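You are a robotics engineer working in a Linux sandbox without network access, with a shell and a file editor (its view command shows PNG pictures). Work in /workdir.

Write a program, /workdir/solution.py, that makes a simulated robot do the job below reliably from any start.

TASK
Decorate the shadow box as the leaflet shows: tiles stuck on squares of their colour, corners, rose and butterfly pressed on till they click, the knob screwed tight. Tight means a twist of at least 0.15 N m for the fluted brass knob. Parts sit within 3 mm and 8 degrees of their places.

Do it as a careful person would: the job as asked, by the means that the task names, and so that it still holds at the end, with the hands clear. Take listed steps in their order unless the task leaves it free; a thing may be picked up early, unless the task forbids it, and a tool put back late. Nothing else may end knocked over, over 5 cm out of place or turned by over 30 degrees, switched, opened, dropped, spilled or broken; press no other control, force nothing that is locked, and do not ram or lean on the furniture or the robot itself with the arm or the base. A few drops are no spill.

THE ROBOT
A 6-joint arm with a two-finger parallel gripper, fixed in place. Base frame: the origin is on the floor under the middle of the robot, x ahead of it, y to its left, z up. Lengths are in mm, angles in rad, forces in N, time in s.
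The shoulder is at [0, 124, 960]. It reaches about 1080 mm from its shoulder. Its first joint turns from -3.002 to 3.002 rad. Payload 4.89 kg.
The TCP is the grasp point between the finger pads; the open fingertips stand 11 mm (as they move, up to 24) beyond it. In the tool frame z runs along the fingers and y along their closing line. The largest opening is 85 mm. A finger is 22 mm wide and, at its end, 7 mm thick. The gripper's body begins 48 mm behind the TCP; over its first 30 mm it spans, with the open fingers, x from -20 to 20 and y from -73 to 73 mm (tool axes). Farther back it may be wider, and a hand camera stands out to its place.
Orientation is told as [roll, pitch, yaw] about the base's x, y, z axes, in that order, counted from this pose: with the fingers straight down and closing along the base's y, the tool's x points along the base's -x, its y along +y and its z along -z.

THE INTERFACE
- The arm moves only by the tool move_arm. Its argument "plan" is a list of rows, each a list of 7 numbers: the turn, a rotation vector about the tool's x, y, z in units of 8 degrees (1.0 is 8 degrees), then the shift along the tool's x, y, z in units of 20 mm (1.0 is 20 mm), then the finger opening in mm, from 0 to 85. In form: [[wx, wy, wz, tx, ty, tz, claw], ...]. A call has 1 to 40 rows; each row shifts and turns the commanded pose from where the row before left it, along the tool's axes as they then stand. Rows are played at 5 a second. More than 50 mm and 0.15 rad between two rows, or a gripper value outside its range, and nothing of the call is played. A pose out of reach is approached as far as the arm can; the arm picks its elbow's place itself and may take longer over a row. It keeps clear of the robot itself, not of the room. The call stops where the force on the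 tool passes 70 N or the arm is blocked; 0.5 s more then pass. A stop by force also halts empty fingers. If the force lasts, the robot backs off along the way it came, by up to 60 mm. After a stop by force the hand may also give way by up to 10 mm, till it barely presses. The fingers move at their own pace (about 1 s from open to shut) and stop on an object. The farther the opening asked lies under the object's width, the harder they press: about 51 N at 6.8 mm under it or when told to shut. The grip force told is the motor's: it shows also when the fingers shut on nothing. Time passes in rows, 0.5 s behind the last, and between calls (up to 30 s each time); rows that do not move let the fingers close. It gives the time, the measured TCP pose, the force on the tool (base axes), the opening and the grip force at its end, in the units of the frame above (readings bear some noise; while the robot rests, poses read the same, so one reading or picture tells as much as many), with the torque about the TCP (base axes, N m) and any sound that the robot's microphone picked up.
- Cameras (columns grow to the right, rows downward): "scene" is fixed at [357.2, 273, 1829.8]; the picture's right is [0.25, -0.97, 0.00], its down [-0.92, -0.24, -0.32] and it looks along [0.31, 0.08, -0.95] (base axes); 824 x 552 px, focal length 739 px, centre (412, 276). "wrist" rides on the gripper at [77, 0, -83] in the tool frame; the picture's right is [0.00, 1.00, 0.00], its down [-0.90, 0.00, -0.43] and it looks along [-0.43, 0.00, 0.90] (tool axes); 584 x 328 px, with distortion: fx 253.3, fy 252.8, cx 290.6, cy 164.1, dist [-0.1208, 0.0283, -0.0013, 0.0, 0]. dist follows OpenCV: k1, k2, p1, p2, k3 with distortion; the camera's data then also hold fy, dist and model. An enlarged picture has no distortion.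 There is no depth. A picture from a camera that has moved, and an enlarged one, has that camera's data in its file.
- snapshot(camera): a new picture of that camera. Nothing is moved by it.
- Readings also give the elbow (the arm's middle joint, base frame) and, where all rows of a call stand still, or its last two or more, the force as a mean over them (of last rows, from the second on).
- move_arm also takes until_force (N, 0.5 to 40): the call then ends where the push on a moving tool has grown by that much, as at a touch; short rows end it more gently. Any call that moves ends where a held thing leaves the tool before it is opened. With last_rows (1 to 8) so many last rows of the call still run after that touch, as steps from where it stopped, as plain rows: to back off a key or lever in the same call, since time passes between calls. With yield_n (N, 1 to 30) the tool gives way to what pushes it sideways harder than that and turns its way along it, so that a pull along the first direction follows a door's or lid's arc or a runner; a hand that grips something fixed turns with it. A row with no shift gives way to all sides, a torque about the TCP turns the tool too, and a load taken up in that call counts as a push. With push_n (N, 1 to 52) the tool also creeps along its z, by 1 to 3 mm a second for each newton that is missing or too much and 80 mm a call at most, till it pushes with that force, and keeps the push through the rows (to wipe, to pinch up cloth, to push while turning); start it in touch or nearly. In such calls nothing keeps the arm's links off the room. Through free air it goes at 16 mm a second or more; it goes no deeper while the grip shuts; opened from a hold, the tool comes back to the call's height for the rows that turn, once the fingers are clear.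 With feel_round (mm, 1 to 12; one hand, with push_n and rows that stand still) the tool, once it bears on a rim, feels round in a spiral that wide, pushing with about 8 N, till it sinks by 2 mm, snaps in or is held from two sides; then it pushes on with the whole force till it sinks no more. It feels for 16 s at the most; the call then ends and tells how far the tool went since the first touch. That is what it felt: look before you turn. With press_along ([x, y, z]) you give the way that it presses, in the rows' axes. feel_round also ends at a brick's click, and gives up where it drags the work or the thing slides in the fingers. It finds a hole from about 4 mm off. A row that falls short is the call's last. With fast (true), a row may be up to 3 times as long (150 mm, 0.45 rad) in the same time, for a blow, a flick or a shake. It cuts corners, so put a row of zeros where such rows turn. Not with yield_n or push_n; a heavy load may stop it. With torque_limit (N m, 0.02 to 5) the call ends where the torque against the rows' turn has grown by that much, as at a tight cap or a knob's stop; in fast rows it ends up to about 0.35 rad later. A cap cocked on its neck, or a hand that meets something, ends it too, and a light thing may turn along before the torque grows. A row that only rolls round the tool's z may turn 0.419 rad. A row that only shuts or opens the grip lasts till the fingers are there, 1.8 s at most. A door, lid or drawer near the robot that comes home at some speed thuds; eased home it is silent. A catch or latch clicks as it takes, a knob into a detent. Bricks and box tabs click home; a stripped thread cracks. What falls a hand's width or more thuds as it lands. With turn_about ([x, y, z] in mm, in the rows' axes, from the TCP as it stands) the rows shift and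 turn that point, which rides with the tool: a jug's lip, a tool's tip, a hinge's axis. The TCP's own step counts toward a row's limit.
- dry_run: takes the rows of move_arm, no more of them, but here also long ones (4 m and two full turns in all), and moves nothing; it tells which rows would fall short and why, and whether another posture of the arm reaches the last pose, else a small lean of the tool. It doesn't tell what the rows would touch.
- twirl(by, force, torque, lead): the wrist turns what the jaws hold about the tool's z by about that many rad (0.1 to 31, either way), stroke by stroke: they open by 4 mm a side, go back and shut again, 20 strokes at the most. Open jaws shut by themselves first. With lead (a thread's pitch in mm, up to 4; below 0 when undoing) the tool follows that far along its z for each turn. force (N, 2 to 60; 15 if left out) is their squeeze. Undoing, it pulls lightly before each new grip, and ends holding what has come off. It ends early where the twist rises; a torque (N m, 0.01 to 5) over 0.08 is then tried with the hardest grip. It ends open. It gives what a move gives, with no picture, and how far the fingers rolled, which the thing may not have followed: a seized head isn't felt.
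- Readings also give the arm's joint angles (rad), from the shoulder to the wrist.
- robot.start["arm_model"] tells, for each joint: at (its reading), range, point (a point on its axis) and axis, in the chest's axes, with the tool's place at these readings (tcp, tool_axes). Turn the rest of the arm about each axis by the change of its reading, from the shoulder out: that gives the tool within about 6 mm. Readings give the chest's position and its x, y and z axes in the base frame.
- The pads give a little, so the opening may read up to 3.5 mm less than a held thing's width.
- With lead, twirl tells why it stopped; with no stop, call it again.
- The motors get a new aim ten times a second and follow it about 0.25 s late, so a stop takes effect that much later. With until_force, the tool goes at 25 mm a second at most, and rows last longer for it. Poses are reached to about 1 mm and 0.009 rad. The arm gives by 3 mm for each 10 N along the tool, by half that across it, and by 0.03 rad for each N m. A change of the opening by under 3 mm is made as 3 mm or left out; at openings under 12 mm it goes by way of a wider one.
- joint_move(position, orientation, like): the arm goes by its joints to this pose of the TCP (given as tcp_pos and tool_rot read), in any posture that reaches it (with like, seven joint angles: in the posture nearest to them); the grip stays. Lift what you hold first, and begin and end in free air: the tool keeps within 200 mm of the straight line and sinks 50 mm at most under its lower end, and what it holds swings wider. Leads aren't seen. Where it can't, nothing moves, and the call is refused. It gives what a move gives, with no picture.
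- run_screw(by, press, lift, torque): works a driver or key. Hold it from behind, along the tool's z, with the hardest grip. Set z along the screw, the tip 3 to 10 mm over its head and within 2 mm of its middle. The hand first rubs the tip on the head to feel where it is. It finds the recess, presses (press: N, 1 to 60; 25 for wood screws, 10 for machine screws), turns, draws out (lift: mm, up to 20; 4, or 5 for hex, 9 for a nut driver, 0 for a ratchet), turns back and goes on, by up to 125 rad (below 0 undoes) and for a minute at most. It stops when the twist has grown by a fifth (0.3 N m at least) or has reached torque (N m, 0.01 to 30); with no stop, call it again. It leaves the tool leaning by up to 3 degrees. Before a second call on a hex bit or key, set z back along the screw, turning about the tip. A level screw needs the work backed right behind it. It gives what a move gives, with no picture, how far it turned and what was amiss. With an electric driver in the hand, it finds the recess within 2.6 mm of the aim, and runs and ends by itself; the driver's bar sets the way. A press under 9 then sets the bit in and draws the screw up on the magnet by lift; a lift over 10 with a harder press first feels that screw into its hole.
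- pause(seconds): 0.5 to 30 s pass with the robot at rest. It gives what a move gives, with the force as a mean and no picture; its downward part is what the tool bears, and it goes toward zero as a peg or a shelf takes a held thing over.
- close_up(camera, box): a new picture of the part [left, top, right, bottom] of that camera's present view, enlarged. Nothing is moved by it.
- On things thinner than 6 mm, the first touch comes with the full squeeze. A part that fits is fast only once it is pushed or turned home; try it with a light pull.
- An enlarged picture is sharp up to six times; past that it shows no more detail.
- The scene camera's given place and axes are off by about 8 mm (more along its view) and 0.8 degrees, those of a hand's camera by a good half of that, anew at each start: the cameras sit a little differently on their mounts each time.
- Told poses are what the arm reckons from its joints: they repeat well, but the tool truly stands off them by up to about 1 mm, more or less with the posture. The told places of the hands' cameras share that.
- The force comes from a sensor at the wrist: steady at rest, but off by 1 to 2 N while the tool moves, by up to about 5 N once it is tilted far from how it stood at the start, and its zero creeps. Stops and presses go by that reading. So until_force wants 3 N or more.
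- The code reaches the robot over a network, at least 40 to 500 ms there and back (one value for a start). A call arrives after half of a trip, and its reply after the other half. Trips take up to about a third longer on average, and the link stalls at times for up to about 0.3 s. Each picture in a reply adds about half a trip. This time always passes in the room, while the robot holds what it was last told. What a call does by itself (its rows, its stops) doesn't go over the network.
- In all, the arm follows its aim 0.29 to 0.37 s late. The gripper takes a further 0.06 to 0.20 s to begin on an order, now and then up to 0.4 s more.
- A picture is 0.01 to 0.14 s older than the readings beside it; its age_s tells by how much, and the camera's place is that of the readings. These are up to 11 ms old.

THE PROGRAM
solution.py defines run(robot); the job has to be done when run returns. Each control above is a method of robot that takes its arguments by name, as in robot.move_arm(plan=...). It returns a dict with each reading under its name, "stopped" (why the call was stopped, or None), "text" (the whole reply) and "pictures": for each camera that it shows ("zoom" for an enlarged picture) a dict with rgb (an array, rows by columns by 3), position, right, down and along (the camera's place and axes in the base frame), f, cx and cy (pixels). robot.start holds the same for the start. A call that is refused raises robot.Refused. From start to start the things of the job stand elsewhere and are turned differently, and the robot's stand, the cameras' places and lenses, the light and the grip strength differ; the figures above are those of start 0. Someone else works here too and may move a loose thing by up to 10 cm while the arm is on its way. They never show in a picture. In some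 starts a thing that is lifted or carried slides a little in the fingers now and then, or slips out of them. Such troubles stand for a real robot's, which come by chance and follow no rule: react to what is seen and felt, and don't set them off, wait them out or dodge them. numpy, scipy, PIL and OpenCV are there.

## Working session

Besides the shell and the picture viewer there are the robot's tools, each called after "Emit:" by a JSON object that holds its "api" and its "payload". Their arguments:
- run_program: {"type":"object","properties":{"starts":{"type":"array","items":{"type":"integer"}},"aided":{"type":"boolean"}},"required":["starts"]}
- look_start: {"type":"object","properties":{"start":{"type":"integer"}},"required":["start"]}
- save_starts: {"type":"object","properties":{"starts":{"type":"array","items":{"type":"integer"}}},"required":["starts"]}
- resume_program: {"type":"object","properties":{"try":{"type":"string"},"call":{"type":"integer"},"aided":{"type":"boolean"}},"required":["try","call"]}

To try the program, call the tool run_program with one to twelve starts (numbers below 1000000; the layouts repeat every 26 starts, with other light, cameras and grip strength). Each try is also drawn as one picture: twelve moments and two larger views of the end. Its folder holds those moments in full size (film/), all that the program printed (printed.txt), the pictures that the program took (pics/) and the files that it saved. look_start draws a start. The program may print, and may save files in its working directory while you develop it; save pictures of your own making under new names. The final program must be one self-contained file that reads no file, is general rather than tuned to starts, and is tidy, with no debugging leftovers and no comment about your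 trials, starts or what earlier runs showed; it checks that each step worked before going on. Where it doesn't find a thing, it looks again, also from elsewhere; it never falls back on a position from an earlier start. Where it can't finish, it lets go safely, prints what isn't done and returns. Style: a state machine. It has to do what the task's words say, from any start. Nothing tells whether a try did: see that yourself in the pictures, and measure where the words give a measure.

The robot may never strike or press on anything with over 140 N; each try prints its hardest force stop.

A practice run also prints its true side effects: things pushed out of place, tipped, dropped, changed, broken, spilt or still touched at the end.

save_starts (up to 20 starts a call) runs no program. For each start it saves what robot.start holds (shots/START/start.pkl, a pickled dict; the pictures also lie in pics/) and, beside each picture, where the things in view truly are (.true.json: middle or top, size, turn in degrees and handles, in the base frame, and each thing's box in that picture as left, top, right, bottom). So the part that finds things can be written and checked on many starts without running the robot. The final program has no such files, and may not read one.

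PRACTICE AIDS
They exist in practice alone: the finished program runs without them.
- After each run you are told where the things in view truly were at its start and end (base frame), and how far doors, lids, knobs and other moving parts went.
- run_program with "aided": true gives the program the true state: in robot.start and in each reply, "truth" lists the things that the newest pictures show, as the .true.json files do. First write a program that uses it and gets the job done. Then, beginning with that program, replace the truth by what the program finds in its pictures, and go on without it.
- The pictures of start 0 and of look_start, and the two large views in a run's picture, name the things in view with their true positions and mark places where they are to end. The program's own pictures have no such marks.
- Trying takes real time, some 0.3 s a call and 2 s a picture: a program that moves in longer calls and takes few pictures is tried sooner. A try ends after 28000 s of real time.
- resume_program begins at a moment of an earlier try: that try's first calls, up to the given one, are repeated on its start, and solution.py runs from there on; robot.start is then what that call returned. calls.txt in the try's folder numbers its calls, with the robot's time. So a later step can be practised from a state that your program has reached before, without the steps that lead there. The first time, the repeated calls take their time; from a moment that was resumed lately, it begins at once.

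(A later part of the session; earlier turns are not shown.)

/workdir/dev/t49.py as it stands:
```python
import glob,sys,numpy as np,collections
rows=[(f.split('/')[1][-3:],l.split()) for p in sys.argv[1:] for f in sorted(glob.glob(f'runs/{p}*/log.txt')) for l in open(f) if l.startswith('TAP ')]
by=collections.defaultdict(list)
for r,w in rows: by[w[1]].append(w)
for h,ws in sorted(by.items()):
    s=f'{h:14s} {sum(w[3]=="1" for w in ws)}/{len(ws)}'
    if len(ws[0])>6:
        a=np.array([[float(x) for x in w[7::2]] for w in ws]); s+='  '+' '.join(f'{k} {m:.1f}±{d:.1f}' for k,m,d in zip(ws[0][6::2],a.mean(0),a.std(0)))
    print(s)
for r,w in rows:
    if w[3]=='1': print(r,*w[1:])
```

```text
    log(f'   fit[{len(_FITS)}] #{SPY.n}',_NAMES[id(shape)],'agree %.2f'%r[1],'d(tool)',d[:3]@R,np.degrees(d[3:]@R).round(1),s)
    ~~~^^^^^^^^^^^^^^^^^^^^^^^^^^^^^^^^^^^^^^^^^^^^^^^^^^^^^^^^^^^^^^^^^^^^^^^^^^^^^^^^^^^^^^^^^^^^^^^^^^^^^^^^^^^^^^^^^^^^^^^
  File "solution.py", line 2022, in log
    def log(*a): print(*a,file=_L,flush=True)
                 ~~~~~^^^^^^^^^^^^^^^^^^^^^^^
TypeError: log() got an unexpected keyword argument 'file'

During handling of the above exception, another exception occurred:

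Traceback (most recent call last):
  File "solution.py", line 2109, in run
    except Exception: log(traceback.format_exc())
                      ~~~^^^^^^^^^^^^^^^^^^^^^^^^
  File "solution.py", line 2022, in log
    def log(*a): print(*a,file=_L,flush=True)
                 ~~~~~^^^^^^^^^^^^^^^^^^^^^^^
TypeError: log() got an unexpected keyword argument 'file'

start 333: the program crashed; ended at 1292 s after 839 calls; force stops 0; side effects: none; picture: runs/065_start333/film.png
truly, at the start (base frame, mm): gessoed shadow box middle [619.0, 154.0, 758.0], turned -85.0 degrees; teal pearl tile middle [491.0, -198.0, 739.0], turned 170.0 degrees; pink pearl tile middle [611.0, -50.0, 743.0], turned -80.0 degrees; teal pearl tile middle [556.0, -199.0, 743.0], turned -68.0 degrees; pink pearl tile middle [735.0, -108.0, 743.0], turned -98.0 degrees; teal pearl tile middle [788.0, -167.0, 740.0], turned -59.0 degrees; pink pearl tile middle [746.0, -228.0, 743.0], turned 39.0 degrees; teal pearl tile middle [492.0, -85.0, 740.0], turned -56.0 degrees; pink pearl tile middle [680.0, -22.0, 739.0], turned -92.0 degrees; teal pearl tile middle [625.0, -238.0, 740.0], turned 139.0 degrees; pink pearl tile middle [549.0, -249.0, 734.0], turned -16.0 degrees; filigree corner middle [480.0, 447.0, 740.0], turned 106.0 degrees; filigree corner middle [582.0, 578.0, 736.0], turned 145.0 degrees; filigree corner middle [675.0, 528.0, 745.0], turned -138.0 degrees; filigree corner middle [589.0, 416.0, 744.0], turned -57.0 degrees; brass keyhole trim middle [847.0, 479.0, 734.0], turned 14.0 degrees
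truly, at the end (base frame, mm): gessoed shadow box middle [618.0, 154.0, 758.0], turned -85.0 degrees; teal pearl tile middle [519.0, 115.0, 771.0], turned 95.0 degrees; pink pearl tile middle [640.0, 259.0, 770.0], turned -85.0 degrees; teal pearl tile middle [513.0, 176.0, 770.0], turned 5.0 degrees; pink pearl tile middle [579.0, 254.0, 770.0], turned -86.0 degrees; teal pearl tile middle [670.0, 261.0, 771.0], turned -86.0 degrees; pink pearl tile middle [516.0, 146.0, 770.0], turned 5.0 degrees; teal pearl tile middle [609.0, 257.0, 770.0], turned -85.0 degrees; pink pearl tile middle [510.0, 205.0, 770.0], turned 95.0 degrees; teal pearl tile middle [550.0, 252.0, 770.0], turned -176.0 degrees; pink pearl tile middle [521.0, 86.0, 770.0], turned 95.0 degrees; filigree corner middle [480.0, 447.0, 740.0], turned 106.0 degrees; filigree corner middle [582.0, 578.0, 736.0], turned 145.0 degrees; filigree corner middle [675.0, 528.0, 745.0], turned -138.0 degrees; filigree corner middle [589.0, 416.0, 744.0], turned -57.0 degrees; brass keyhole trim middle [847.0, 479.0, 734.0], turned 14.0 degrees
PICK: the teal tile is not where it was
The box is decorated.
Traceback (most recent call last):
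  File "solution.py", line 2108, in run
    try: _score(job)
         ~~~~~~^^^^^
  File "solution.py", line 2169, in _score
    d0=_read(job); sl=0
  File "solution.py", line 2181, in _read
    arm=job.arm; b=job.bench; arm.claw=85; job.eyes.find_box_again(NOTHING); ts={}
                                           ~~~~~~~~~~~~~~~~~~~~~~~^^^^^^^^^
  File "solution.py", line 1495, in find_box_again
    box, agreement = fit(BOX_TOP, [View(picture, ("light",))], rough, sliding(rough, 5, 0.03), 5.0)
                     ~~~^^^^^^^^^^^^^^^^^^^^^^^^^^^^^^^^^^^^^^^^^^^^^^^^^^^^^^^^^^^^^^^^^^^^^^^^^^^
  File "solution.py", line 2041, in g
    r=f(*a,**k); after(r,*a,**k); return r
                 ~~~~~^^^^^^^^^^
  File "solution.py", line 2054, in _fit
    log(f'   fit[{len(_FITS)}] #{SPY.n}',_NAMES[id(shape)],'agree %.2f'%r[1],'d(tool)',d[:3]@R,np.degrees(d[3:]@R).round(1),s)
    ~~~^^^^^^^^^^^^^^^^^^^^^^^^^^^^^^^^^^^^^^^^^^^^^^^^^^^^^^^^^^^^^^^^^^^^^^^^^^^^^^^^^^^^^^^^^^^^^^^^^^^^^^^^^^^^^^^^^^^^^^^
  File "solution.py", line 2022, in log
    def log(*a): print(*a,file=_L,flush=True)
                 ~~~~~^^^^^^^^^^^^^^^^^^^^^^^
TypeError: log() got an unexpected keyword argument 'file'

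During handling of the above exception, another exception occurred:

Traceback (most recent call last):
  File "solution.py", line 2109, in run
    except Exception: log(traceback.format_exc())
                      ~~~^^^^^^^^^^^^^^^^^^^^^^^^
  File "solution.py", line 2022, in log
    def log(*a): print(*a,file=_L,flush=True)
                 ~~~~~^^^^^^^^^^^^^^^^^^^^^^^
TypeError: log() got an unexpected keyword argument 'file'

start 334: the program crashed; ended at 1150 s after 717 calls; force stops 0; side effects: none; picture: runs/065_start334/film.png
truly, at the start (base frame, mm): gessoed shadow box middle [513.0, 438.0, 758.0], turned -88.0 degrees; teal pearl tile middle [472.0, 262.0, 743.0], turned -27.0 degrees; pink pearl tile middle [407.0, 233.0, 743.0], turned -2.0 degrees; teal pearl tile middle [642.0, 142.0, 743.0], turned 3.0 degrees; pink pearl tile middle [510.0, 79.0, 743.0], turned 162.0 degrees; teal pearl tile middle [672.0, 192.0, 743.0], turned 91.0 degrees; pink pearl tile middle [642.0, 83.0, 743.0], turned 86.0 degrees; teal pearl tile middle [447.0, 220.0, 743.0], turned 26.0 degrees; pink pearl tile middle [389.0, 168.0, 734.0], turned -90.0 degrees; teal pearl tile middle [627.0, 186.0, 743.0], turned -20.0 degrees; pink pearl tile middle [593.0, 59.0, 739.0], turned 14.0 degrees; filigree corner middle [435.0, 785.0, 744.0], turned -90.0 degrees; filigree corner middle [498.0, 667.0, 744.0], turned 48.0 degrees; filigree corner middle [440.0, 878.0, 736.0], turned -77.0 degrees; filigree corner middle [530.0, 764.0, 744.0], turned 119.0 degrees; brass keyhole trim middle [672.0, 779.0, 742.0], turned 104.0 degrees
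truly, at the end (base frame, mm): gessoed shadow box middle [512.0, 438.0, 758.0], turned -87.0 degrees; teal pearl tile middle [569.0, 544.0, 770.0], turned 3.0 degrees; pink pearl tile middle [412.0, 373.0, 770.0], turned 2.0 degrees; teal pearl tile middle [447.0, 538.0, 770.0], turned 3.0 degrees; pink pearl tile middle [409.0, 433.0, 770.0], turned -177.0 degrees; teal pearl tile middle [508.0, 541.0, 770.0], turned 92.0 degrees; pink pearl tile middle [538.0, 542.0, 770.0], turned 93.0 degrees; teal pearl tile middle [410.0, 403.0, 770.0], turned 92.0 degrees; pink pearl tile middle [478.0, 540.0, 770.0], turned -88.0 degrees; teal pearl tile middle [408.0, 464.0, 770.0], turned 92.0 degrees; pink pearl tile middle [407.0, 493.0, 770.0], turned 92.0 degrees; filigree corner middle [435.0, 785.0, 744.0], turned -90.0 degrees; filigree corner middle [498.0, 667.0, 744.0], turned 48.0 degrees; filigree corner middle [440.0, 878.0, 736.0], turned -77.0 degrees; filigree corner middle [530.0, 764.0, 744.0], turned 119.0 degrees; brass keyhole trim middle [672.0, 779.0, 742.0], turned 104.0 degrees
The box is decorated.
Traceback (most recent call last):
  File "solution.py", line 2108, in run
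    try: _score(job)
         ~~~~~~^^^^^
  File "solution.py", line 2169, in _score
    d0=_read(job); sl=0
  File "solution.py", line 2181, in _read
    arm=job.arm; b=job.bench; arm.claw=85; job.eyes.find_box_again(NOTHING); ts={}
                                           ~~~~~~~~~~~~~~~~~~~~~~~^^^^^^^^^
  File "solution.py", line 1495, in find_box_again
    box, agreement = fit(BOX_TOP, [View(picture, ("light",))], rough, sliding(rough, 5, 0.03), 5.0)
                     ~~~^^^^^^^^^^^^^^^^^^^^^^^^^^^^^^^^^^^^^^^^^^^^^^^^^^^^^^^^^^^^^^^^^^^^^^^^^^^
  File "solution.py", line 2041, in g
    r=f(*a,**k); after(r,*a,**k); return r
                 ~~~~~^^^^^^^^^^
  File "solution.py", line 2054, in _fit
    log(f'   fit[{len(_FITS)}] #{SPY.n}',_NAMES[id(shape)],'agree %.2f'%r[1],'d(tool)',d[:3]@R,np.degrees(d[3:]@R).round(1),s)
    ~~~^^^^^^^^^^^^^^^^^^^^^^^^^^^^^^^^^^^^^^^^^^^^^^^^^^^^^^^^^^^^^^^^^^^^^^^^^^^^^^^^^^^^^^^^^^^^^^^^^^^^^^^^^^^^^^^^^^^^^^^
  File "solution.py", line 2022, in log
    def log(*a): print(*a,file=_L,flush=True)
                 ~~~~~^^^^^^^^^^^^^^^^^^^^^^^
TypeError: log() got an unexpected keyword argument 'file'

During handling of the above exception, another exception occurred:

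Traceback (most recent call last):
  File "solution.py", line 2109, in run
    except Exception: log(traceback.format_exc())
                      ~~~^^^^^^^^^^^^^^^^^^^^^^^^
  File "solution.py", line 2022, in log
    def log(*a): print(*a,file=_L,flush=True)
                 ~~~~~^^^^^^^^^^^^^^^^^^^^^^^
TypeError: log() got an unexpected keyword argument 'file'

start 338: the program crashed; ended at 1347 s after 880 calls; force stops 0; side effects: none; picture: runs/065_start338/film.png
truly, at the start (base frame, mm): gessoed shadow box middle [673.0, 339.0, 758.0], turned -92.0 degrees; teal pearl tile middle [536.0, 57.0, 734.0], turned -75.0 degrees; pink pearl tile middle [779.0, 154.0, 743.0], turned 111.0 degrees; teal pearl tile middle [611.0, 66.0, 743.0], turned 127.0 degrees; pink pearl tile middle [810.0, -17.0, 743.0], turned -69.0 degrees; teal pearl tile middle [790.0, 66.0, 743.0], turned -69.0 degrees; pink pearl tile middle [614.0, 10.0, 743.0], turned 95.0 degrees; teal pearl tile middle [679.0, 167.0, 743.0], turned 75.0 degrees; pink pearl tile middle [788.0, 110.0, 743.0], turned 36.0 degrees; teal pearl tile middle [674.0, 81.0, 743.0], turned 56.0 degrees; pink pearl tile middle [768.0, -45.0, 738.0], turned 151.0 degrees; filigree corner middle [615.0, 559.0, 744.0], turned -60.0 degrees; filigree corner middle [606.0, 664.0, 744.0], turned 151.0 degrees; filigree corner middle [741.0, 772.0, 736.0], turned -137.0 degrees; filigree corner middle [559.0, 753.0, 737.0], turned 26.0 degrees; brass keyhole trim middle [795.0, 630.0, 742.0], turned -90.0 degrees
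truly, at the end (base frame, mm): gessoed shadow box middle [672.0, 339.0, 758.0], turned -92.0 degrees; teal pearl tile middle [568.0, 314.0, 770.0], turned -2.0 degrees; pink pearl tile middle [706.0, 441.0, 770.0], turned 88.0 degrees; teal pearl tile middle [737.0, 440.0, 770.0], turned 88.0 degrees; pink pearl tile middle [571.0, 404.0, 770.0], turned -2.0 degrees; teal pearl tile middle [677.0, 443.0, 770.0], turned -92.0 degrees; pink pearl tile middle [570.0, 344.0, 770.0], turned 88.0 degrees; teal pearl tile middle [570.0, 374.0, 770.0], turned 178.0 degrees; pink pearl tile middle [566.0, 284.0, 770.0], turned -2.0 degrees; teal pearl tile middle [616.0, 446.0, 770.0], turned 88.0 degrees; pink pearl tile middle [647.0, 444.0, 770.0], turned 89.0 degrees; filigree corner middle [615.0, 559.0, 744.0], turned -60.0 degrees; filigree corner middle [606.0, 664.0, 744.0], turned 151.0 degrees; filigree corner middle [741.0, 772.0, 736.0], turned -137.0 degrees; filigree corner middle [559.0, 753.0, 737.0], turned 26.0 degrees; brass keyhole trim middle [795.0, 630.0, 742.0], turned -90.0 degrees
The box is decorated.
Traceback (most recent call last):
  File "solution.py", line 2108, in run
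    try: _score(job)
         ~~~~~~^^^^^
  File "solution.py", line 2169, in _score
    d0=_read(job); sl=0
  File "solution.py", line 2181, in _read
    arm=job.arm; b=job.bench; arm.claw=85; job.eyes.find_box_again(NOTHING); ts={}
                                           ~~~~~~~~~~~~~~~~~~~~~~~^^^^^^^^^
  File "solution.py", line 1495, in find_box_again
    box, agreement = fit(BOX_TOP, [View(picture, ("light",))], rough, sliding(rough, 5, 0.03), 5.0)
                     ~~~^^^^^^^^^^^^^^^^^^^^^^^^^^^^^^^^^^^^^^^^^^^^^^^^^^^^^^^^^^^^^^^^^^^^^^^^^^^
  File "solution.py", line 2041, in g
    r=f(*a,**k); after(r,*a,**k); return r
                 ~~~~~^^^^^^^^^^
  File "solution.py", line 2054, in _fit
    log(f'   fit[{len(_FITS)}] #{SPY.n}',_NAMES[id(shape)],'agree %.2f'%r[1],'d(tool)',d[:3]@R,np.degrees(d[3:]@R).round(1),s)
    ~~~^^^^^^^^^^^^^^^^^^^^^^^^^^^^^^^^^^^^^^^^^^^^^^^^^^^^^^^^^^^^^^^^^^^^^^^^^^^^^^^^^^^^^^^^^^^^^^^^^^^^^^^^^^^^^^^^^^^^^^^
  File "solution.py", line 2022, in log
    def log(*a): print(*a,file=_L,flush=True)
                 ~~~~~^^^^^^^^^^^^^^^^^^^^^^^
TypeError: log() got an unexpected keyword argument 'file'

During handling of the above exception, another exception occurred:

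Traceback (most recent call last):
  File "solution.py", line 2109, in run
    except Exception: log(traceback.format_exc())
                      ~~~^^^^^^^^^^^^^^^^^^^^^^^^
  File "solution.py", line 2022, in log
    def log(*a): print(*a,file=_L,flush=True)
                 ~~~~~^^^^^^^^^^^^^^^^^^^^^^^
TypeError: log() got an unexpected keyword argument 'file'

start 339: the program crashed; ended at 1483 s after 930 calls; force stops 0; side effects: none; picture: runs/065_start339/film.png
truly, at the start (base frame, mm): gessoed shadow box middle [610.0, -34.0, 758.0], turned 98.0 degrees; teal pearl tile middle [558.0, -219.0, 740.0], turned -31.0 degrees; pink pearl tile middle [517.0, -233.0, 743.0], turned 95.0 degrees; teal pearl tile middle [824.0, -291.0, 734.0], turned -175.0 degrees; pink pearl tile middle [745.0, -425.0, 742.0], turned -80.0 degrees; teal pearl tile middle [746.0, -319.0, 743.0], turned -105.0 degrees; pink pearl tile middle [549.0, -296.0, 743.0], turned -85.0 degrees; teal pearl tile middle [668.0, -244.0, 743.0], turned -173.0 degrees; pink pearl tile middle [496.0, -343.0, 740.0], turned 115.0 degrees; teal pearl tile middle [653.0, -405.0, 743.0], turned 71.0 degrees; pink pearl tile middle [728.0, -376.0, 743.0], turned 142.0 degrees; filigree corner middle [540.0, 290.0, 744.0], turned -90.0 degrees; filigree corner middle [687.0, 254.0, 744.0], turned 72.0 degrees; filigree corner middle [511.0, 368.0, 736.0], turned 113.0 degrees; filigree corner middle [608.0, 251.0, 744.0], turned 128.0 degrees; brass keyhole trim middle [769.0, 246.0, 742.0], turned 81.0 degrees
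truly, at the end (base frame, mm): gessoed shadow box middle [609.0, -34.0, 758.0], turned 98.0 degrees; teal pearl tile middle [564.0, -144.0, 771.0], turned 98.0 degrees; pink pearl tile middle [703.0, 40.0, 770.0], turned 98.0 degrees; teal pearl tile middle [708.0, 11.0, 771.0], turned 8.0 degrees; pink pearl tile middle [654.0, -130.0, 770.0], turned 8.0 degrees; teal pearl tile middle [682.0, -127.0, 770.0], turned -82.0 degrees; pink pearl tile middle [720.0, -78.0, 770.0], turned -82.0 degrees; teal pearl tile middle [716.0, -49.0, 770.0], turned -172.0 degrees; pink pearl tile middle [712.0, -20.0, 770.0], turned 98.0 degrees; teal pearl tile middle [624.0, -135.0, 770.0], turned 98.0 degrees; pink pearl tile middle [595.0, -140.0, 771.0], turned -172.0 degrees; filigree corner middle [540.0, 290.0, 744.0], turned -90.0 degrees; filigree corner middle [687.0, 254.0, 744.0], turned 72.0 degrees; filigree corner middle [511.0, 368.0, 736.0], turned 113.0 degrees; filigree corner middle [608.0, 251.0, 744.0], turned 128.0 degrees; brass keyhole trim middle [769.0, 246.0, 742.0], turned 81.0 degrees
PICK: the pink tile is not where it was
The box is decorated.
Traceback (most recent call last):
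  File "solution.py", line 2108, in run
    try: _score(job)
         ~~~~~~^^^^^
  File "solution.py", line 2169, in _score
    d0=_read(job); sl=0
  File "solution.py", line 2181, in _read
    arm=job.arm; b=job.bench; arm.claw=85; job.eyes.find_box_again(NOTHING); ts={}
                                           ~~~~~~~~~~~~~~~~~~~~~~~^^^^^^^^^
  File "solution.py", line 1495, in find_box_again
    box, agreement = fit(BOX_TOP, [View(picture, ("light",))], rough, sliding(rough, 5, 0.03), 5.0)
                     ~~~^^^^^^^^^^^^^^^^^^^^^^^^^^^^^^^^^^^^^^^^^^^^^^^^^^^^^^^^^^^^^^^^^^^^^^^^^^^
  File "solution.py", line 2041, in g
    r=f(*a,**k); after(r,*a,**k); return r
                 ~~~~~^^^^^^^^^^
  File "solution.py", line 2054, in _fit
    log(f'   fit[{len(_FITS)}] #{SPY.n}',_NAMES[id(shape)],'agree %.2f'%r[1],'d(tool)',d[:3]@R,np.degrees(d[3:]@R).round(1),s)
    ~~~^^^^^^^^^^^^^^^^^^^^^^^^^^^^^^^^^^^^^^^^^^^^^^^^^^^^^^^^^^^^^^^^^^^^^^^^^^^^^^^^^^^^^^^^^^^^^^^^^^^^^^^^^^^^^^^^^^^^^^^
  File "solution.py", line 2022, in log
    def log(*a): print(*a,file=_L,flush=True)
                 ~~~~~^^^^^^^^^^^^^^^^^^^^^^^
TypeError: log() got an unexpected keyword argument 'file'

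During handling of the above exception, another exception occurred:

Traceback (most recent call last):
  File "solution.py", line 2109, in run
    except Exception: log(traceback.format_exc())
                      ~~~^^^^^^^^^^^^^^^^^^^^^^^^
  File "solution.py", line 2022, in log
    def log(*a): print(*a,file=_L,flush=True)
                 ~~~~~^^^^^^^^^^^^^^^^^^^^^^^
TypeError: log() got an unexpected keyword argument 'file'
```

```bash
cd /workdir && python dev/t49.py 065 | head -40; grep -h '!!\|Error\|SLIPPED' runs/065*/log.txt | cut -c1-80 | sort | uniq -c; grep -h '^real' runs/065*/log.txt | cut -c1-12 | tr '\n' ' '
```

```text
      1   !! aim Setback('the teal tile has slid in the fingers') w 21.9
      1   !! check Setback('the pink tile does not sit in its place') w 70.5
      1   !! pick Setback('the pink tile is not where it was') w 31.7
      1   !! pick Setback('the teal tile is not where it was') w 31.2
real 1338.33 real 1358.04 real 1309.54 real 1111.62 real 1407.22 real 1263.56 real 1198.14 real 1065.31 real 1248.28 real 1344.98 
```

```bash
cd /workdir && ls dev src && cat dev/hook.py && cat dev/taps5.py && cat dev/t49.py
```

```text
dev:
ba.py
base.py
boxm.py
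brief.sh
build.sh
collect.py
drop.py
e1.py
flip.py
hook.py
lib.py
mont.py
ov.py
ov2.py
pics.py
pk.py
probe.py
resume.txt
shear.py
short.py
short2.py
slips.py
stick.py
sub.py
t1.py
t10.py
t11.py
t12.py
t13.py
t14.py
t15.py
t16.py
t17.py
t18.py
t19.py
t2.py
t20.py
t21.py
t3.py
t30.py
t31.py
t32.py
t33.py
t34.py
t35.py
t36.py
t37.py
t38.py
t4.py
t40.py
t41.py
t42.py
t43.py
t44.py
t45.py
t46.py
t47.py
t48.py
t49.py
t5.py
t6.py
t7.py
t8.py
t9.py
taps.py
taps2.py
taps3.py
taps4.py
taps5.py
tiles.py
v1.py
v2.py
v3.py
x1.py
x2.py
x3.py
x4.py
x5.py

src:
10_geometry.py
20_kit.py
30_arm.py
40_pictures.py
50_finding.py
60_fitting.py
65_poses.py
70_terrain.py
75_planning.py
80_eyes.py
85_hand.py
90_job.py

# ---- development hooks
import pickle,time,traceback
np.set_printoptions(precision=2,suppress=True,linewidth=200)
_L=open('log.txt','w')
def log(*a): print(*a,file=_L,flush=True)
_T={}; _T0=time.time(); CAP=5400
class Spy:
    def __init__(s,r): s._r=r; s.start=r.start; s.Refused=r.Refused; s.n=0; s.truth=r.start.get('truth',[]); s.verbose=False
    def __getattr__(s,name):
        def call(**k):
            t0=time.time(); o=getattr(s._r,name)(**k); s.n+=1; _T[name]=_T.get(name,0)+time.time()-t0
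            if o.get('pictures'): s.truth=o.get('truth',[])
            opt={a:round(float(b),2) for a,b in k.items() if a not in('plan','camera','box','press_along')}
            extra=[l for l in o['text'].split('\n') if l.split(':')[0] not in ('clock','tcp_pos','tool_rot','ft_force','moment','grip_width','gripper_force','joint angles','elbow','chest position','chest axes','mean force','truth',"joints allow a turn about the tool's z of") and 'picture' not in l and l.strip()]
            if name not in('close_up','snapshot') and (set(opt)-{'until_force'} or (o['stopped'] and 'was asked' not in o['text']) or 'heard' in o['text'].lower() or s.verbose):
                log(f'   #{s.n} {name}',opt,'z%.1f'%o['tcp_pos'][2],'F',o.get('mean force',o['ft_force']),'M',o['moment'],'w',o['grip_width'],' | '.join(extra)[:300])
            return o
        return call
_FITS=[]
def _pk(p): return dict(told=p.told,pose=p.pose,f=p.f,centre=p.centre,rgb=cv2.imencode('.png',np.uint8(np.clip(p.rgb,0,255)))[1],hidden=np.packbits(p.hidden))
def _wrap(owner,name,after):
    get=(lambda:owner[name]) if isinstance(owner,dict) else (lambda:getattr(owner,name)); f=get()
    def g(*a,**k):
        r=f(*a,**k); after(r,*a,**k); return r
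    owner.__setitem__(name,g) if isinstance(owner,dict) else setattr(owner,name,g)
CORNER_UNDER,BUTTERFLY_UNDER,TRIM_UNDER=[k.underside for k in UPTURNED.values()]
_NAMES={id(v):k for k,v in list(globals().items()) if isinstance(v,Shape)}
def _near(p):
    t=min(SPY.truth,key=lambda t:np.linalg.norm(p-t.get('centre',[0,0,0])),default=None)
    return t if t and np.linalg.norm(p-t.get('centre',[0,0,0]))<25 else None
def _vs(shape,pose):
    p=apply(pose,(TILE_SHAPE if shape is TILE_TOP else shape).middle); t=_near(p)
    return ('| truth d %s yaw %.1f tilt %s'%(p-t['centre'],np.degrees(wrap(yaw_of(pose)-np.radians(t['yaw']),np.pi/2 if shape is TILE_TOP else 2*np.pi)),t['tilt']) if t else ''),t
def _fit(r,shape,views,pose,freedom,*a,**k):
    if len(views)==1:
        d=difference(r[0],pose); R=views[0].picture.tool[:3,:3]; s,t=_vs(shape,r[0]) if shape not in (PIN,DOT) else ('',None)
        log(f'   fit[{len(_FITS)}] #{SPY.n}',_NAMES[id(shape)],'agree %.2f'%r[1],'d(tool)',d[:3]@R,np.degrees(d[3:]@R).round(1),s)
        _FITS.append(dict(shape=_NAMES[id(shape)],pics=[_pk(v.picture) for v in views],guess=pose,pose=r[0],agree=r[1],truth=t,freedom=freedom,colours=views[0].colours))
def _rest(r,kind,views,guess,ground):
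    s,t=_vs(kind.shape,r[0]); log(f'   locate[{len(_FITS)}] #{SPY.n}',kind.name,'agree %.2f'%r[1],r[0][:3,3].round(1),'yaw %.0f tilt %.1f'%(np.degrees(yaw_of(r[0])),np.degrees(tilt_of(r[0]))),s)
    _FITS.append(dict(shape=_NAMES[id(kind.face[0])],kind=kind.name,pics=[_pk(v.picture) for v in views],guess=guess,pose=r[0],agree=r[1],truth=t,colours=kind.face[1]))
_wrap(globals(),'fit',_fit); _wrap(globals(),'resting_pose',_rest)
_wrap(View,'__init__',lambda r,s,p,c:setattr(s,'colours',c))
_wrap(Eyes,'survey',lambda r,s,*a,**k:log(f'   survey #{SPY.n}',' '.join('%s(%.0f,%.0f)%.2f'%(p.kind.name[:4],*apply(inverse(s.bench.desk),p.pose[:3,3])[:2],p.score) for p in s.bench.loose)))
_wrap(globals(),'calibrate',lambda r,v,h:log('   calibrate',len(v),r[0][:3,3],r[1][:3,3],'yaw %.2f rms %.2f'%(np.degrees(yaw_of(r[1])),r[2])))
_wrap(globals(),'find_boards',lambda r,*a,**k:log('   boards %.2f'%r[0],r[1][:3,3],'%.1f'%np.degrees(yaw_of(r[1]))))
_SNAPS={}
def _snap(j):
    b=j.bench; a=j.arm
    _SNAPS[SPY.n]=pickle.dumps(dict(desk=b.desk,box=b.box,colours=[p.kind.colours[0] for p in b.places[:10]],done=[p.done for p in b.places],loose=[(p.kind.name,p.pose,p.score) for p in b.loose],heaps=b.heaps,C=j.eyes.camera.correction,white=j.eyes.camera.white,arm={k:getattr(a,k) for k in('bias','bias_samples','aim','claw')},reply={k:v for k,v in a.reply.items() if k!='pictures'},lens={k:(v if k!='rgb' else v.shape) for k,v in j.eyes.camera.lens.items()}))
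def _restore(robot):
    import glob
    r,n=[l.split() for l in open('/workdir/dev/resume.txt') if abs(float([c.split()[1] for c in open(f'/workdir/runs/{l.split()[0]}/calls.txt') if c.split()[0]==l.split()[1]][0])-robot.start['clock'])<3][0]; d=pickle.load(open(glob.glob(f'/workdir/runs/{r}*/data.pkl')[0],'rb')); s=pickle.loads(d['snaps'][int(n)])
    robot.start=dict(d['start'],pictures=dict(wrist=dict(s['lens'],rgb=np.zeros(s['lens']['rgb'])))); robot.n=int(n)
    j=Job(robot); b=j.bench; b.desk,b.box,b.heaps=s['desk'],s['box'],s['heaps']; b.places=leaflet(s['colours']) if len(s['done'])==18 else leaflet(['pink']*10)[-len(s['done']):]
    for p,x in zip(b.places,s['done']): p.done=x
    b.loose=[Part([k for k in KINDS if k.name==n][0],p,sc) for n,p,sc in s['loose']]
    j.eyes.camera.correction,j.eyes.camera.white=s['C'],s['white']; j.arm.read(s['reply']); j.arm.__dict__.update(s['arm'])
    j.find_box=lambda:State.CHOOSE; j.unreviewed=[p for p in b.places if p.kind.tile]
    return j
def _save(job):
    b=job.bench
    pickle.dump(dict(fits=_FITS,desk=b.desk,box=b.box,C=job.eyes.camera.correction,white=job.eyes.camera.white,heaps=b.heaps,snaps=_SNAPS,start={k:v for k,v in job.robot.start.items() if k!='pictures'}),open('data.pkl','wb'))
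def _state(name):
    f=getattr(Job,name)
    def g(s):
        if name=='choose': _snap(s)
        if time.time()-_T0>CAP: raise RuntimeError('real time cap')
        if name not in('choose','check','pick'): log(('' if name=='locate' else '  ')+name.upper(),f'#{SPY.n}',s.part.kind.name if s.part and name=='locate' else '')
        try: return f(s)
        except Exception as e: log('  !!',name,repr(e),'w',s.arm.width); raise
    setattr(Job,name,g)
for _s in State:
    if _s is not State.DONE: _state(_s.name.lower())
_wrap(Planner,'grasp',lambda r,s,p,pl,*a:r is not None and log('   grasp open',opening_for(p.kind,inverse(r)@p.pose),'lean %.0f tooltilt %.0f roll %.1f slack %.0f'%(np.degrees(lean_of(inverse(r)@p.pose)),180-np.degrees(tilt_of(r)),s.kinematics.roll(r),s.kinematics.slack(r))))
_wrap(Planner,'drag',lambda r,s,p:log('   drag tooltilt %.0f'%(180-np.degrees(tilt_of(r[0]))),r[2],'to',slid(p.pose,*r[1:])[:3,3]))
_wrap(Hand,'take',lambda r,s,*a:log('   took w',s.arm.width,s.held[:3,3]))
_wrap(Hand,'lower_onto',lambda r,s,seat,e=0:log('   put_on',(s.arm.pose@s.held-seat)[:3,3],'F',s.arm.force))
_wrap(Hand,'press_with_fingertips',lambda r,s,*a:log('   press_on %.2f'%r))
_F=[]; _LAST=[]
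_wrap(Arm,'creep_down',lambda r,s,f:_F.append(s.force[2]))
def _d(r,s,seat): log('   dab',np.array(_F),'excess %.1f #%d'%(r,SPY.n)); _LAST[:]=_F; _F.clear()
_wrap(Hand,'dab',_d)
_wrap(Arm,'bear',lambda r,s,f:f>7 and log('   bear',f,s.force,'z %.1f'%s.pose[2,3]))
def run(robot):
    global SPY,_T0; _T0=time.time()
    SPY=robot=Spy(robot); job=_restore(robot) if robot.start['clock']>1 else Job(robot); t0=time.time()
    try: job.run()
    except Exception: log(traceback.format_exc()); print('crash')
    log('real',time.time()-t0,_T,'cpu',time.process_time()); _save(job)
    try: _score(job)
    except Exception: log(traceback.format_exc())
def _truths(job,box,spots):
    ts={}
    for xy in spots:
        job.eyes.camera.look(apply(box,(*xy,0)),60)
        for t in SPY.truth:
            if 'centre' in t: ts[(t['name'],*t['centre'])]=t
    return list(ts.values())
def _score(job):
    if 'truth' not in job.robot.start: return
    b=job.bench; arm=job.arm; K=arm.kinematics; box=b.box; arm.claw=85
    arm.move(*job.planner.route(job.planner.vantages(box[:3,3],420)[0]))
    ts=_truths(job,box,[(0,0),(-103,-60),(60,-103),(0,110)]); tb=[t for t in ts if 'gessoed' in t['name']][0]
    box=frame((*tb['centre'][:2],tb['foot_top_z'][0]+36),yaw=yaw_of(box) if abs(wrap(yaw_of(box)-np.radians(tb['yaw'])))<0.0095 else np.radians(tb['yaw'])); out=[]; bad=[]
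    for p in b.places:
        s=box@p.seat; m=apply(s,p.kind.shape.middle); c=[t for t in ts if p.kind.name.split()[0] in t['name']]
        t=min(c,key=lambda t:np.linalg.norm(m-t['centre']),default=None)
        if not t: continue
        e=np.linalg.norm(m-t['centre']); y=np.degrees(wrap(yaw_of(s)-np.radians(t['yaw']),2*np.pi/p.kind.symmetry))*(p.kind.symmetry<5)
        out.append('%s %.1f/%.0f/%d'%(p.kind.name[:4],e,y,t['tilt']))
        if e>2.2 or abs(y)>5 or t['tilt']>3: bad.append(out[-1])
    log('SCORE',' '.join(out)); print('SCORE',bad or 'ok')
    if TILT and not bad and all(p.done for p in b.places): _tilt(job,box)
def _tilt(job,box,tries=3):
    b=job.bench; arm=job.arm; K=arm.kinematics; fixed=Bench(b.desk,shifted(box,-99*UP)).fixed(); opts=[]
    for k in range(2):
      for dx in (0,40):
        tool=box@frame((103,0,-3),rotation(UP*(k+.5)*np.pi)@np.diag([-1,1,-1])); hinge=box@frame((-127,0,-36)); path=[]
        for a in range(0,73,2):
            p=hinge@frame(axes=rotation((0,-np.radians(a),0)))@inverse(hinge)@tool
            if not job.planner.free(p,fixed,hand_points(48)) or np.linalg.norm((K.links(p)-K.base)[:,:2],axis=1)[:6].min()<190: break
            path.append(p)
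        opts.append((len(path),-abs(K.roll(tool)),dx,path))
    n,_,_,path=max(opts,key=lambda o:o[:3])
    if n<28: return print('TILT no room',n)
    tool=path[0]; arm.claw=70; job.hand.carry(shifted(tool,60*UP)); arm.move(tool,step=10); arm.grip(30)
    st=arm.play(path+[path[-1]]*4); job.eyes.camera.look(apply(arm.pose,(0,0,40)),400); top=[t['tilt'] for t in SPY.truth if 'gessoed' in t['name']]
    if st:
        print('TILT stopped',st[:60]); arm.grip(70); arm.move(shifted(arm.aim,60*UP)); job.eyes.find_box_again(NOTHING)
        return tries>1 and _tilt(job,b.box,tries-1)
    arm.play(path[::-1]); arm.grip(70); arm.move(shifted(tool,60*UP)); arm.claw=85
    arm.move(*job.planner.route(job.planner.vantages(box[:3,3],420)[0]))
    ts=_truths(job,box,[(-103,-60),(60,-103),(-103,60)]); tb=[t for t in ts if 'gessoed' in t['name']][0]; box=frame((*tb['centre'][:2],tb['foot_top_z'][0]+36),yaw=np.radians(tb['yaw']))
    print('TILT',top,[round(min(np.linalg.norm(apply(box@p.seat,(0,0,4.5))-t['centre']) for t in ts)) for p in b.places if p.kind.tile])
TILT=True

CAP=5400; TILT=False
_survey=Job.survey
def _s(j):
    r=_survey(j); b=j.bench
    b.places=b.places[:10]; j.unreviewed=[]
    return r
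Job.survey=_s
_save=lambda j:None
_N={}
_wrap(Job,'press',lambda r,j:_N.__setitem__(j.place,'set %.1f max %.1f last %.1f n %d'%(_LAST[0],max(_LAST[1:] or _LAST),_LAST[-1],len(_LAST)-1)))
def _score(job):
    global print
    b=job.bench; arm=job.arm; alive=[p for p in b.places if p.done]; how='fresh'; print=log; job.find_box=lambda:State.CHOOSE; job.leave=lambda:State.DONE
    while len(alive)>=3:
        d0=_read(job); sl=0
        for k in range(3):
            if _tip(job): break
            log('SLIPPED'); _read(job); sl=1
        d=_read(job); moved={p:np.linalg.norm(d[p]-d0[p]) for p in alive}
        for p in alive: log('TAP','slip'*sl+how,b.places.index(p),int(moved[p]>3.5),'d %.0f'%moved[p],_N[p],'off %.1f'%np.linalg.norm(d0[p]))
        alive=[p for p in alive if moved[p]<=3.5]; how='again'
        if time.time()-_T0>CAP-1200: break
        for p in list(alive):
            p.done=False; b.loose=[Part(p.kind,b.box@p.seat,SURE)]; job.effort=PATIENCE-30; job.troubles=[]; job.run()
            if not p.done: alive.remove(p); p.done=True
def _read(job):
    arm=job.arm; b=job.bench; arm.claw=85; job.eyes.find_box_again(NOTHING); ts={}
    SPY.close_up(camera='wrist',box=[0,0,584,328])
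    ts=[t for t in SPY.truth if 'centre' in t]+_truths(job,b.box,[(-103,0),(0,-103)]); tb=([t for t in ts if 'gessoed' in t['name']] or [t for t in _whole(job) if 'gessoed' in t['name']])[0]; box=frame((*tb['centre'][:2],tb['foot_top_z'][0]+36),yaw=np.radians(tb['yaw']))
    return {p:min((apply(inverse(box@p.seat),np.array(t['centre'],float))-(0,0,4.5) for t in ts),key=np.linalg.norm) for p in b.places}
def _tip(job):
    b=job.bench; box=b.box; arm=job.arm; K=arm.kinematics; fixed=Bench(b.desk,shifted(box,-99*UP)).fixed(); opts=[]
    for k in range(2):
        tool=box@frame((103,0,-3),rotation(UP*(k+.5)*np.pi)@np.diag([-1,1,-1])); hinge=box@frame((-127,0,-36)); path=[]
        for a in range(0,61,2):
            p=hinge@frame(axes=rotation((0,-np.radians(a),0)))@inverse(hinge)@tool
            if not job.planner.free(p,fixed,hand_points(48)) or np.linalg.norm((K.links(p)-K.base)[:,:2],axis=1)[:6].min()<190: break
            path.append(p)
        opts.append((len(path),-abs(K.roll(tool)),path))
    n,_,path=max(opts,key=lambda o:o[:2])
    if n<27: raise RuntimeError('no room')
    tool=path[0]; arm.claw=70; job.hand.carry(shifted(tool,60*UP)); arm.move(tool,step=10); arm.grip(30)
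    st=arm.play(path+[path[-1]]*4)
    if not st: arm.play(path[::-1])
    arm.grip(70); arm.move(shifted(arm.aim,60*UP))
    return not st

def _whole(job):
    box=job.bench.box; return [dict(name='gessoed',centre=box[:3,3],foot_top_z=[box[2,3]-36],yaw=np.degrees(yaw_of(box)))]
import glob,sys,numpy as np,collections
rows=[(f.split('/')[1][-3:],l.split()) for p in sys.argv[1:] for f in sorted(glob.glob(f'runs/{p}*/log.txt')) for l in open(f) if l.startswith('TAP ')]
by=collections.defaultdict(list)
for r,w in rows: by[w[1]].append(w)
for h,ws in sorted(by.items()):
    s=f'{h:14s} {sum(w[3]=="1" for w in ws)}/{len(ws)}'
    if len(ws[0])>6:
        a=np.array([[float(x) for x in w[7::2]] for w in ws]); s+='  '+' '.join(f'{k} {m:.1f}±{d:.1f}' for k,m,d in zip(ws[0][6::2],a.mean(0),a.std(0)))
    print(s)
for r,w in rows:
    if w[3]=='1': print(r,*w[1:])
```

```bash
cd /workdir && cat src/85_hand.py
```

```text
# ---------------------------------------------------------------- handling

TOUCH = 4.0
DRAGGING = 5.0
TRAILING = 10.0
DABBING = (1.3, 2.5)  # enough for a tile's glue to take, too little to strain it
CLICKING = (16.0, 30.0, 42.0, 54.0)
TIGHT = 0.25
THREAD_PITCH = 1.0


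def squared_up(kind, held):
    """A part's pose in the tool's frame once the pads have centred it, and turned it if it is long."""
    if kind.shape is TRIM_SHAPE:
        held = slid(held, TIP * UP, np.r_[0, 0, 0, -np.arctan(held[1, 0] / held[1, 1]) * held[:3, 2]])
    return shifted(held, (0, -held[1, 3], 0))


class Hand:
    """Takes, carries and fastens one part at a time."""

    def __init__(self, robot, arm, planner):
        self.robot = robot
        self.arm = arm
        self.planner = planner
        self.kind = None
        self.held = None  # the part's pose in the tool's frame

    @property
    def holding(self):
        return self.held is not None and abs(self.arm.width - self.kind.width) < 5

    @property
    def load(self):
        return apply(self.held, self.kind.shape.corners) if self.holding else NOTHING

    def height_over(self, seat):
        return (self.arm.pose @ self.held)[2, 3] - seat[2, 3]

    def carry(self, tool):
        self.arm.move(*self.planner.route(tool, self.load))

    def reach_for(self, tool, opening):
        self.arm.claw = opening
        self.carry(tool @ frame((0, 0, -HOVER)))
        self.arm.approach(tool @ frame((0, 0, -24)))

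    def take(self, kind, tool, pose):
        """Goes the last of the way to a part that lies in this pose, shuts the fingers and lifts."""
        arm = self.arm
        arm.settle(tool @ frame((0, 0, -20)), 0.5)
        if arm.feel(20 * tool[:3, 2], 2 * TOUCH, step=2.5):
            if (tool[:3, 3] - arm.pose[:3, 3]) @ tool[:3, 2] > 3:
                raise Setback(f"the fingers met something on the way to the {kind.name}")
            arm.move(shifted(arm.aim, 0.8 * UP))
        arm.rest()
        self.kind, self.held = kind, squared_up(kind, inverse(arm.pose) @ pose)
        arm.grip(kind.width - 10)
        if not self.holding:
            raise Setback(f"the fingers did not get the {kind.name}")
        self.lift()

    def drag(self, tool, point, step):
        """Sets the shut fingertips on a point of a part and slides it along."""
        arm = self.arm
        arm.grip(0)
        self.carry(shifted(tool, 20 * UP))
        arm.tare()
        if not arm.feel(-35 * UP, TOUCH, step=1.5):
            raise Setback("the fingertips met nothing")
        arm.rub(point, step, DRAGGING)
        arm.move(self.planner.above(arm.aim, 30), step=6.0)

    def lift(self):
        """Lifts the held part; one that turns out to be fast on the box is left there."""
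        arm = self.arm
        if self.planner.bench.over_box(arm.pose[:3, 3]) and arm.feel(12 * UP, TOUCH + max(arm.force[2], 0)):
            self.let_go()
            raise Setback(f"the {self.kind.name} is caught on the box")
        arm.move(self.planner.above(arm.aim, 30), step=10.0)

    def let_go(self, back=HOVER):
        arm = self.arm
        self.held = None
        arm.grip(max(arm.claw, arm.width + 2 * GAP))
        arm.move(self.planner.above(arm.aim @ frame((0, 0, -back)), 0), step=12.0)

    def lay_down(self):
        """Lays the part on level ground and tells its pose there."""
        tool = self.planner.resting_place(self.kind, self.held)
        self.carry(shifted(tool, 35 * UP))
        if not self.arm.feel(-25 * UP, 2 * TOUCH, step=3.0):
            self.arm.feel(-20 * UP, TOUCH, step=1.2)
        pose = self.arm.pose @ self.held
        if self.kind.underside and tilt_of(pose) < 2:
            pose = self.tip_back(pose)
        self.let_go()
        return pose

    def tip_back(self, pose):
        """Trails a part that stands on end, so that it swivels face up in the fingers; tells how it will lie."""
        foot = min(apply(pose, self.kind.shape.corners), key=lambda corner: corner[2])
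        way = 0.7 * (apply(self.arm.pose, TIP * UP) - foot)[2]
        self.arm.rub(foot, np.r_[-way * unit(pose[:2, 2]), 0, 0, 0, 0], TRAILING)
        return slid(pose, foot, np.r_[0, 0, 0, rotation_vector(swing(pose[:3, 2], UP))])

    def put_on(self, seat, entry):
        """Lowers the part over its pin or stud, and feels for the hole if need be."""
        arm = self.arm
        highest = entry - 3 if self.kind is KNOB else 4.5
        self.lower_onto(seat, entry)
        if self.height_over(seat) > highest:
            if "sank" in (arm.rest(push_n=10, feel_round=5) or ""):
                highest += 2
            arm.bear(TOUCH)
        if self.height_over(seat) > highest:
            raise Setback(f"the {self.kind.name} does not go down to its seat")

    def set_tile(self, seat):
        """Sets a tile on its square, or lifts it again if the touch tells that it has slid along the line of sight."""
        self.hover_over(seat, 0)
        if not self.arm.feel((2.5 - self.height_over(seat)) * UP, TOUCH, step=0.9):
            self.arm.creep_down(DABBING[0])
        height, sight = self.height_over(seat), self.held[:3, 3] - MOUNT[:3, 3]
        if height > 6:
            raise Setback(f"the {self.kind.name} does not go down to its square")
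        self.held = shifted(self.held, sight * height / sight[2])
        in_place = np.linalg.norm((seat - self.arm.pose @ self.held)[:3, 3]) < 1.9
        if not in_place:
            self.arm.approach(shifted(self.arm.aim, 20 * UP))
        return in_place

    def hover_over(self, seat, entry):
        arm = self.arm
        tool = seat @ inverse(self.held)
        arm.approach(shifted(tool, (entry + 18) * UP))
        arm.settle(shifted(tool, max(entry + 4, 11) * UP))
        arm.rest(4)
        arm.tare()

    def lower_onto(self, seat, entry):
        """Lowers the part till it is borne; a mere brush with a pin does not count."""
        arm = self.arm
        self.hover_over(seat, entry)
        arm.heard = ""
        for _ in range(4):
            if not arm.feel(-(self.height_over(seat) + 6) * UP, TOUCH, step=0.9):
                raise Setback(f"the {self.kind.name} met nothing where the box should be")
            arm.rest()
            if arm.force[2] > 2 or self.height_over(seat) < 3:
                break
        arm.bear(1.5 * TOUCH)

    @property
    def clicked(self):
        return "snap" in self.arm.heard or "click" in self.arm.heard

    def press_home(self):
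        """Presses harder and harder, till the last push or a click."""
        for push in CLICKING:
            self.arm.bear(push)
            if self.clicked:
                return
        self.arm.rest(4)

    def press_with_fingertips(self, seat):
        """Presses on the part that was just let go, and tells by how much it then stands too high."""
        arm = self.arm
        arm.grip(0)
        axes = swing(arm.aim[:3, 2], -UP) @ arm.aim[:3, :3]
        tool = frame(apply(seat, (self.kind.shape.height + tip_length(0)) * UP), axes)
        arm.approach(shifted(tool, 13 * UP))
        arm.rest(4)
        arm.tare()
        arm.feel(-11 * UP, TOUCH, step=1.5)
        arm.rest()
        arm.bear(TOUCH)
        arm.rest(6)
        if self.kind in CLICKS:
            self.press_home()
        excess = arm.pose[2, 3] - tool[2, 3]
        arm.ease_off()
        self.draw_back()
        return excess

    def dab(self, seat):
        """The same for a tile: the fingertips' edge touches its middle, anew till a touch turns out light."""
        arm, planner = self.arm, self.planner
        tool = planner.fingertips_on(apply(seat, TILE_SHAPE.height * UP), np.zeros(6), planner.bench.fixed(), 0.2)
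        if tool is None:
            raise Setback("the fingertips cannot get at the tile")
        arm.grip(0)
        self.carry(shifted(tool, 15 * UP))
        excess = 1.2
        for room in (1.4, 1.6, 1.8, 2.0):
            arm.approach(shifted(tool, (excess + room) * UP))
            arm.rest(4)
            arm.tare()
            arm.creep_down(DABBING[0])
            excess, light = arm.pose[2, 3] - tool[2, 3], arm.force[2] < DABBING[1]
            arm.play([shifted(arm.aim, 10 * UP)] * 3)
            if light:
                break
        self.draw_back()
        return excess

    def draw_back(self):
        """Clears the hand camera's view of what the fingertips have pressed."""
        self.arm.move(self.planner.above(self.arm.aim, 20), step=5.0)
        self.arm.grip(70)

    def twirl(self, turns, **options):
        arm = self.arm
        reply = arm.read(self.robot.twirl(by=2 * np.pi * turns, lead=np.sign(turns) * THREAD_PITCH, **options))
        arm.aim, arm.claw = arm.pose, arm.width
        return reply

    def screw(self):
        """Turns the knob down its stud till the twist is there."""
        self.arm.bear(TOUCH / 2)
        for _ in range(5):
            if "rose to the torque" in self.twirl(3, force=20, torque=TIGHT)["text"]:
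                return
        raise Setback("the knob does not get tight")

    def screw_again(self, tool):
        """Backs a knob that has jammed off by two turns, and turns it down anew."""
        self.arm.claw = KNOB.width + 2 * GAP
        self.arm.approach(tool)
        self.twirl(-2, force=50)
        self.arm.grip(KNOB.width - 10)
        self.screw()
```

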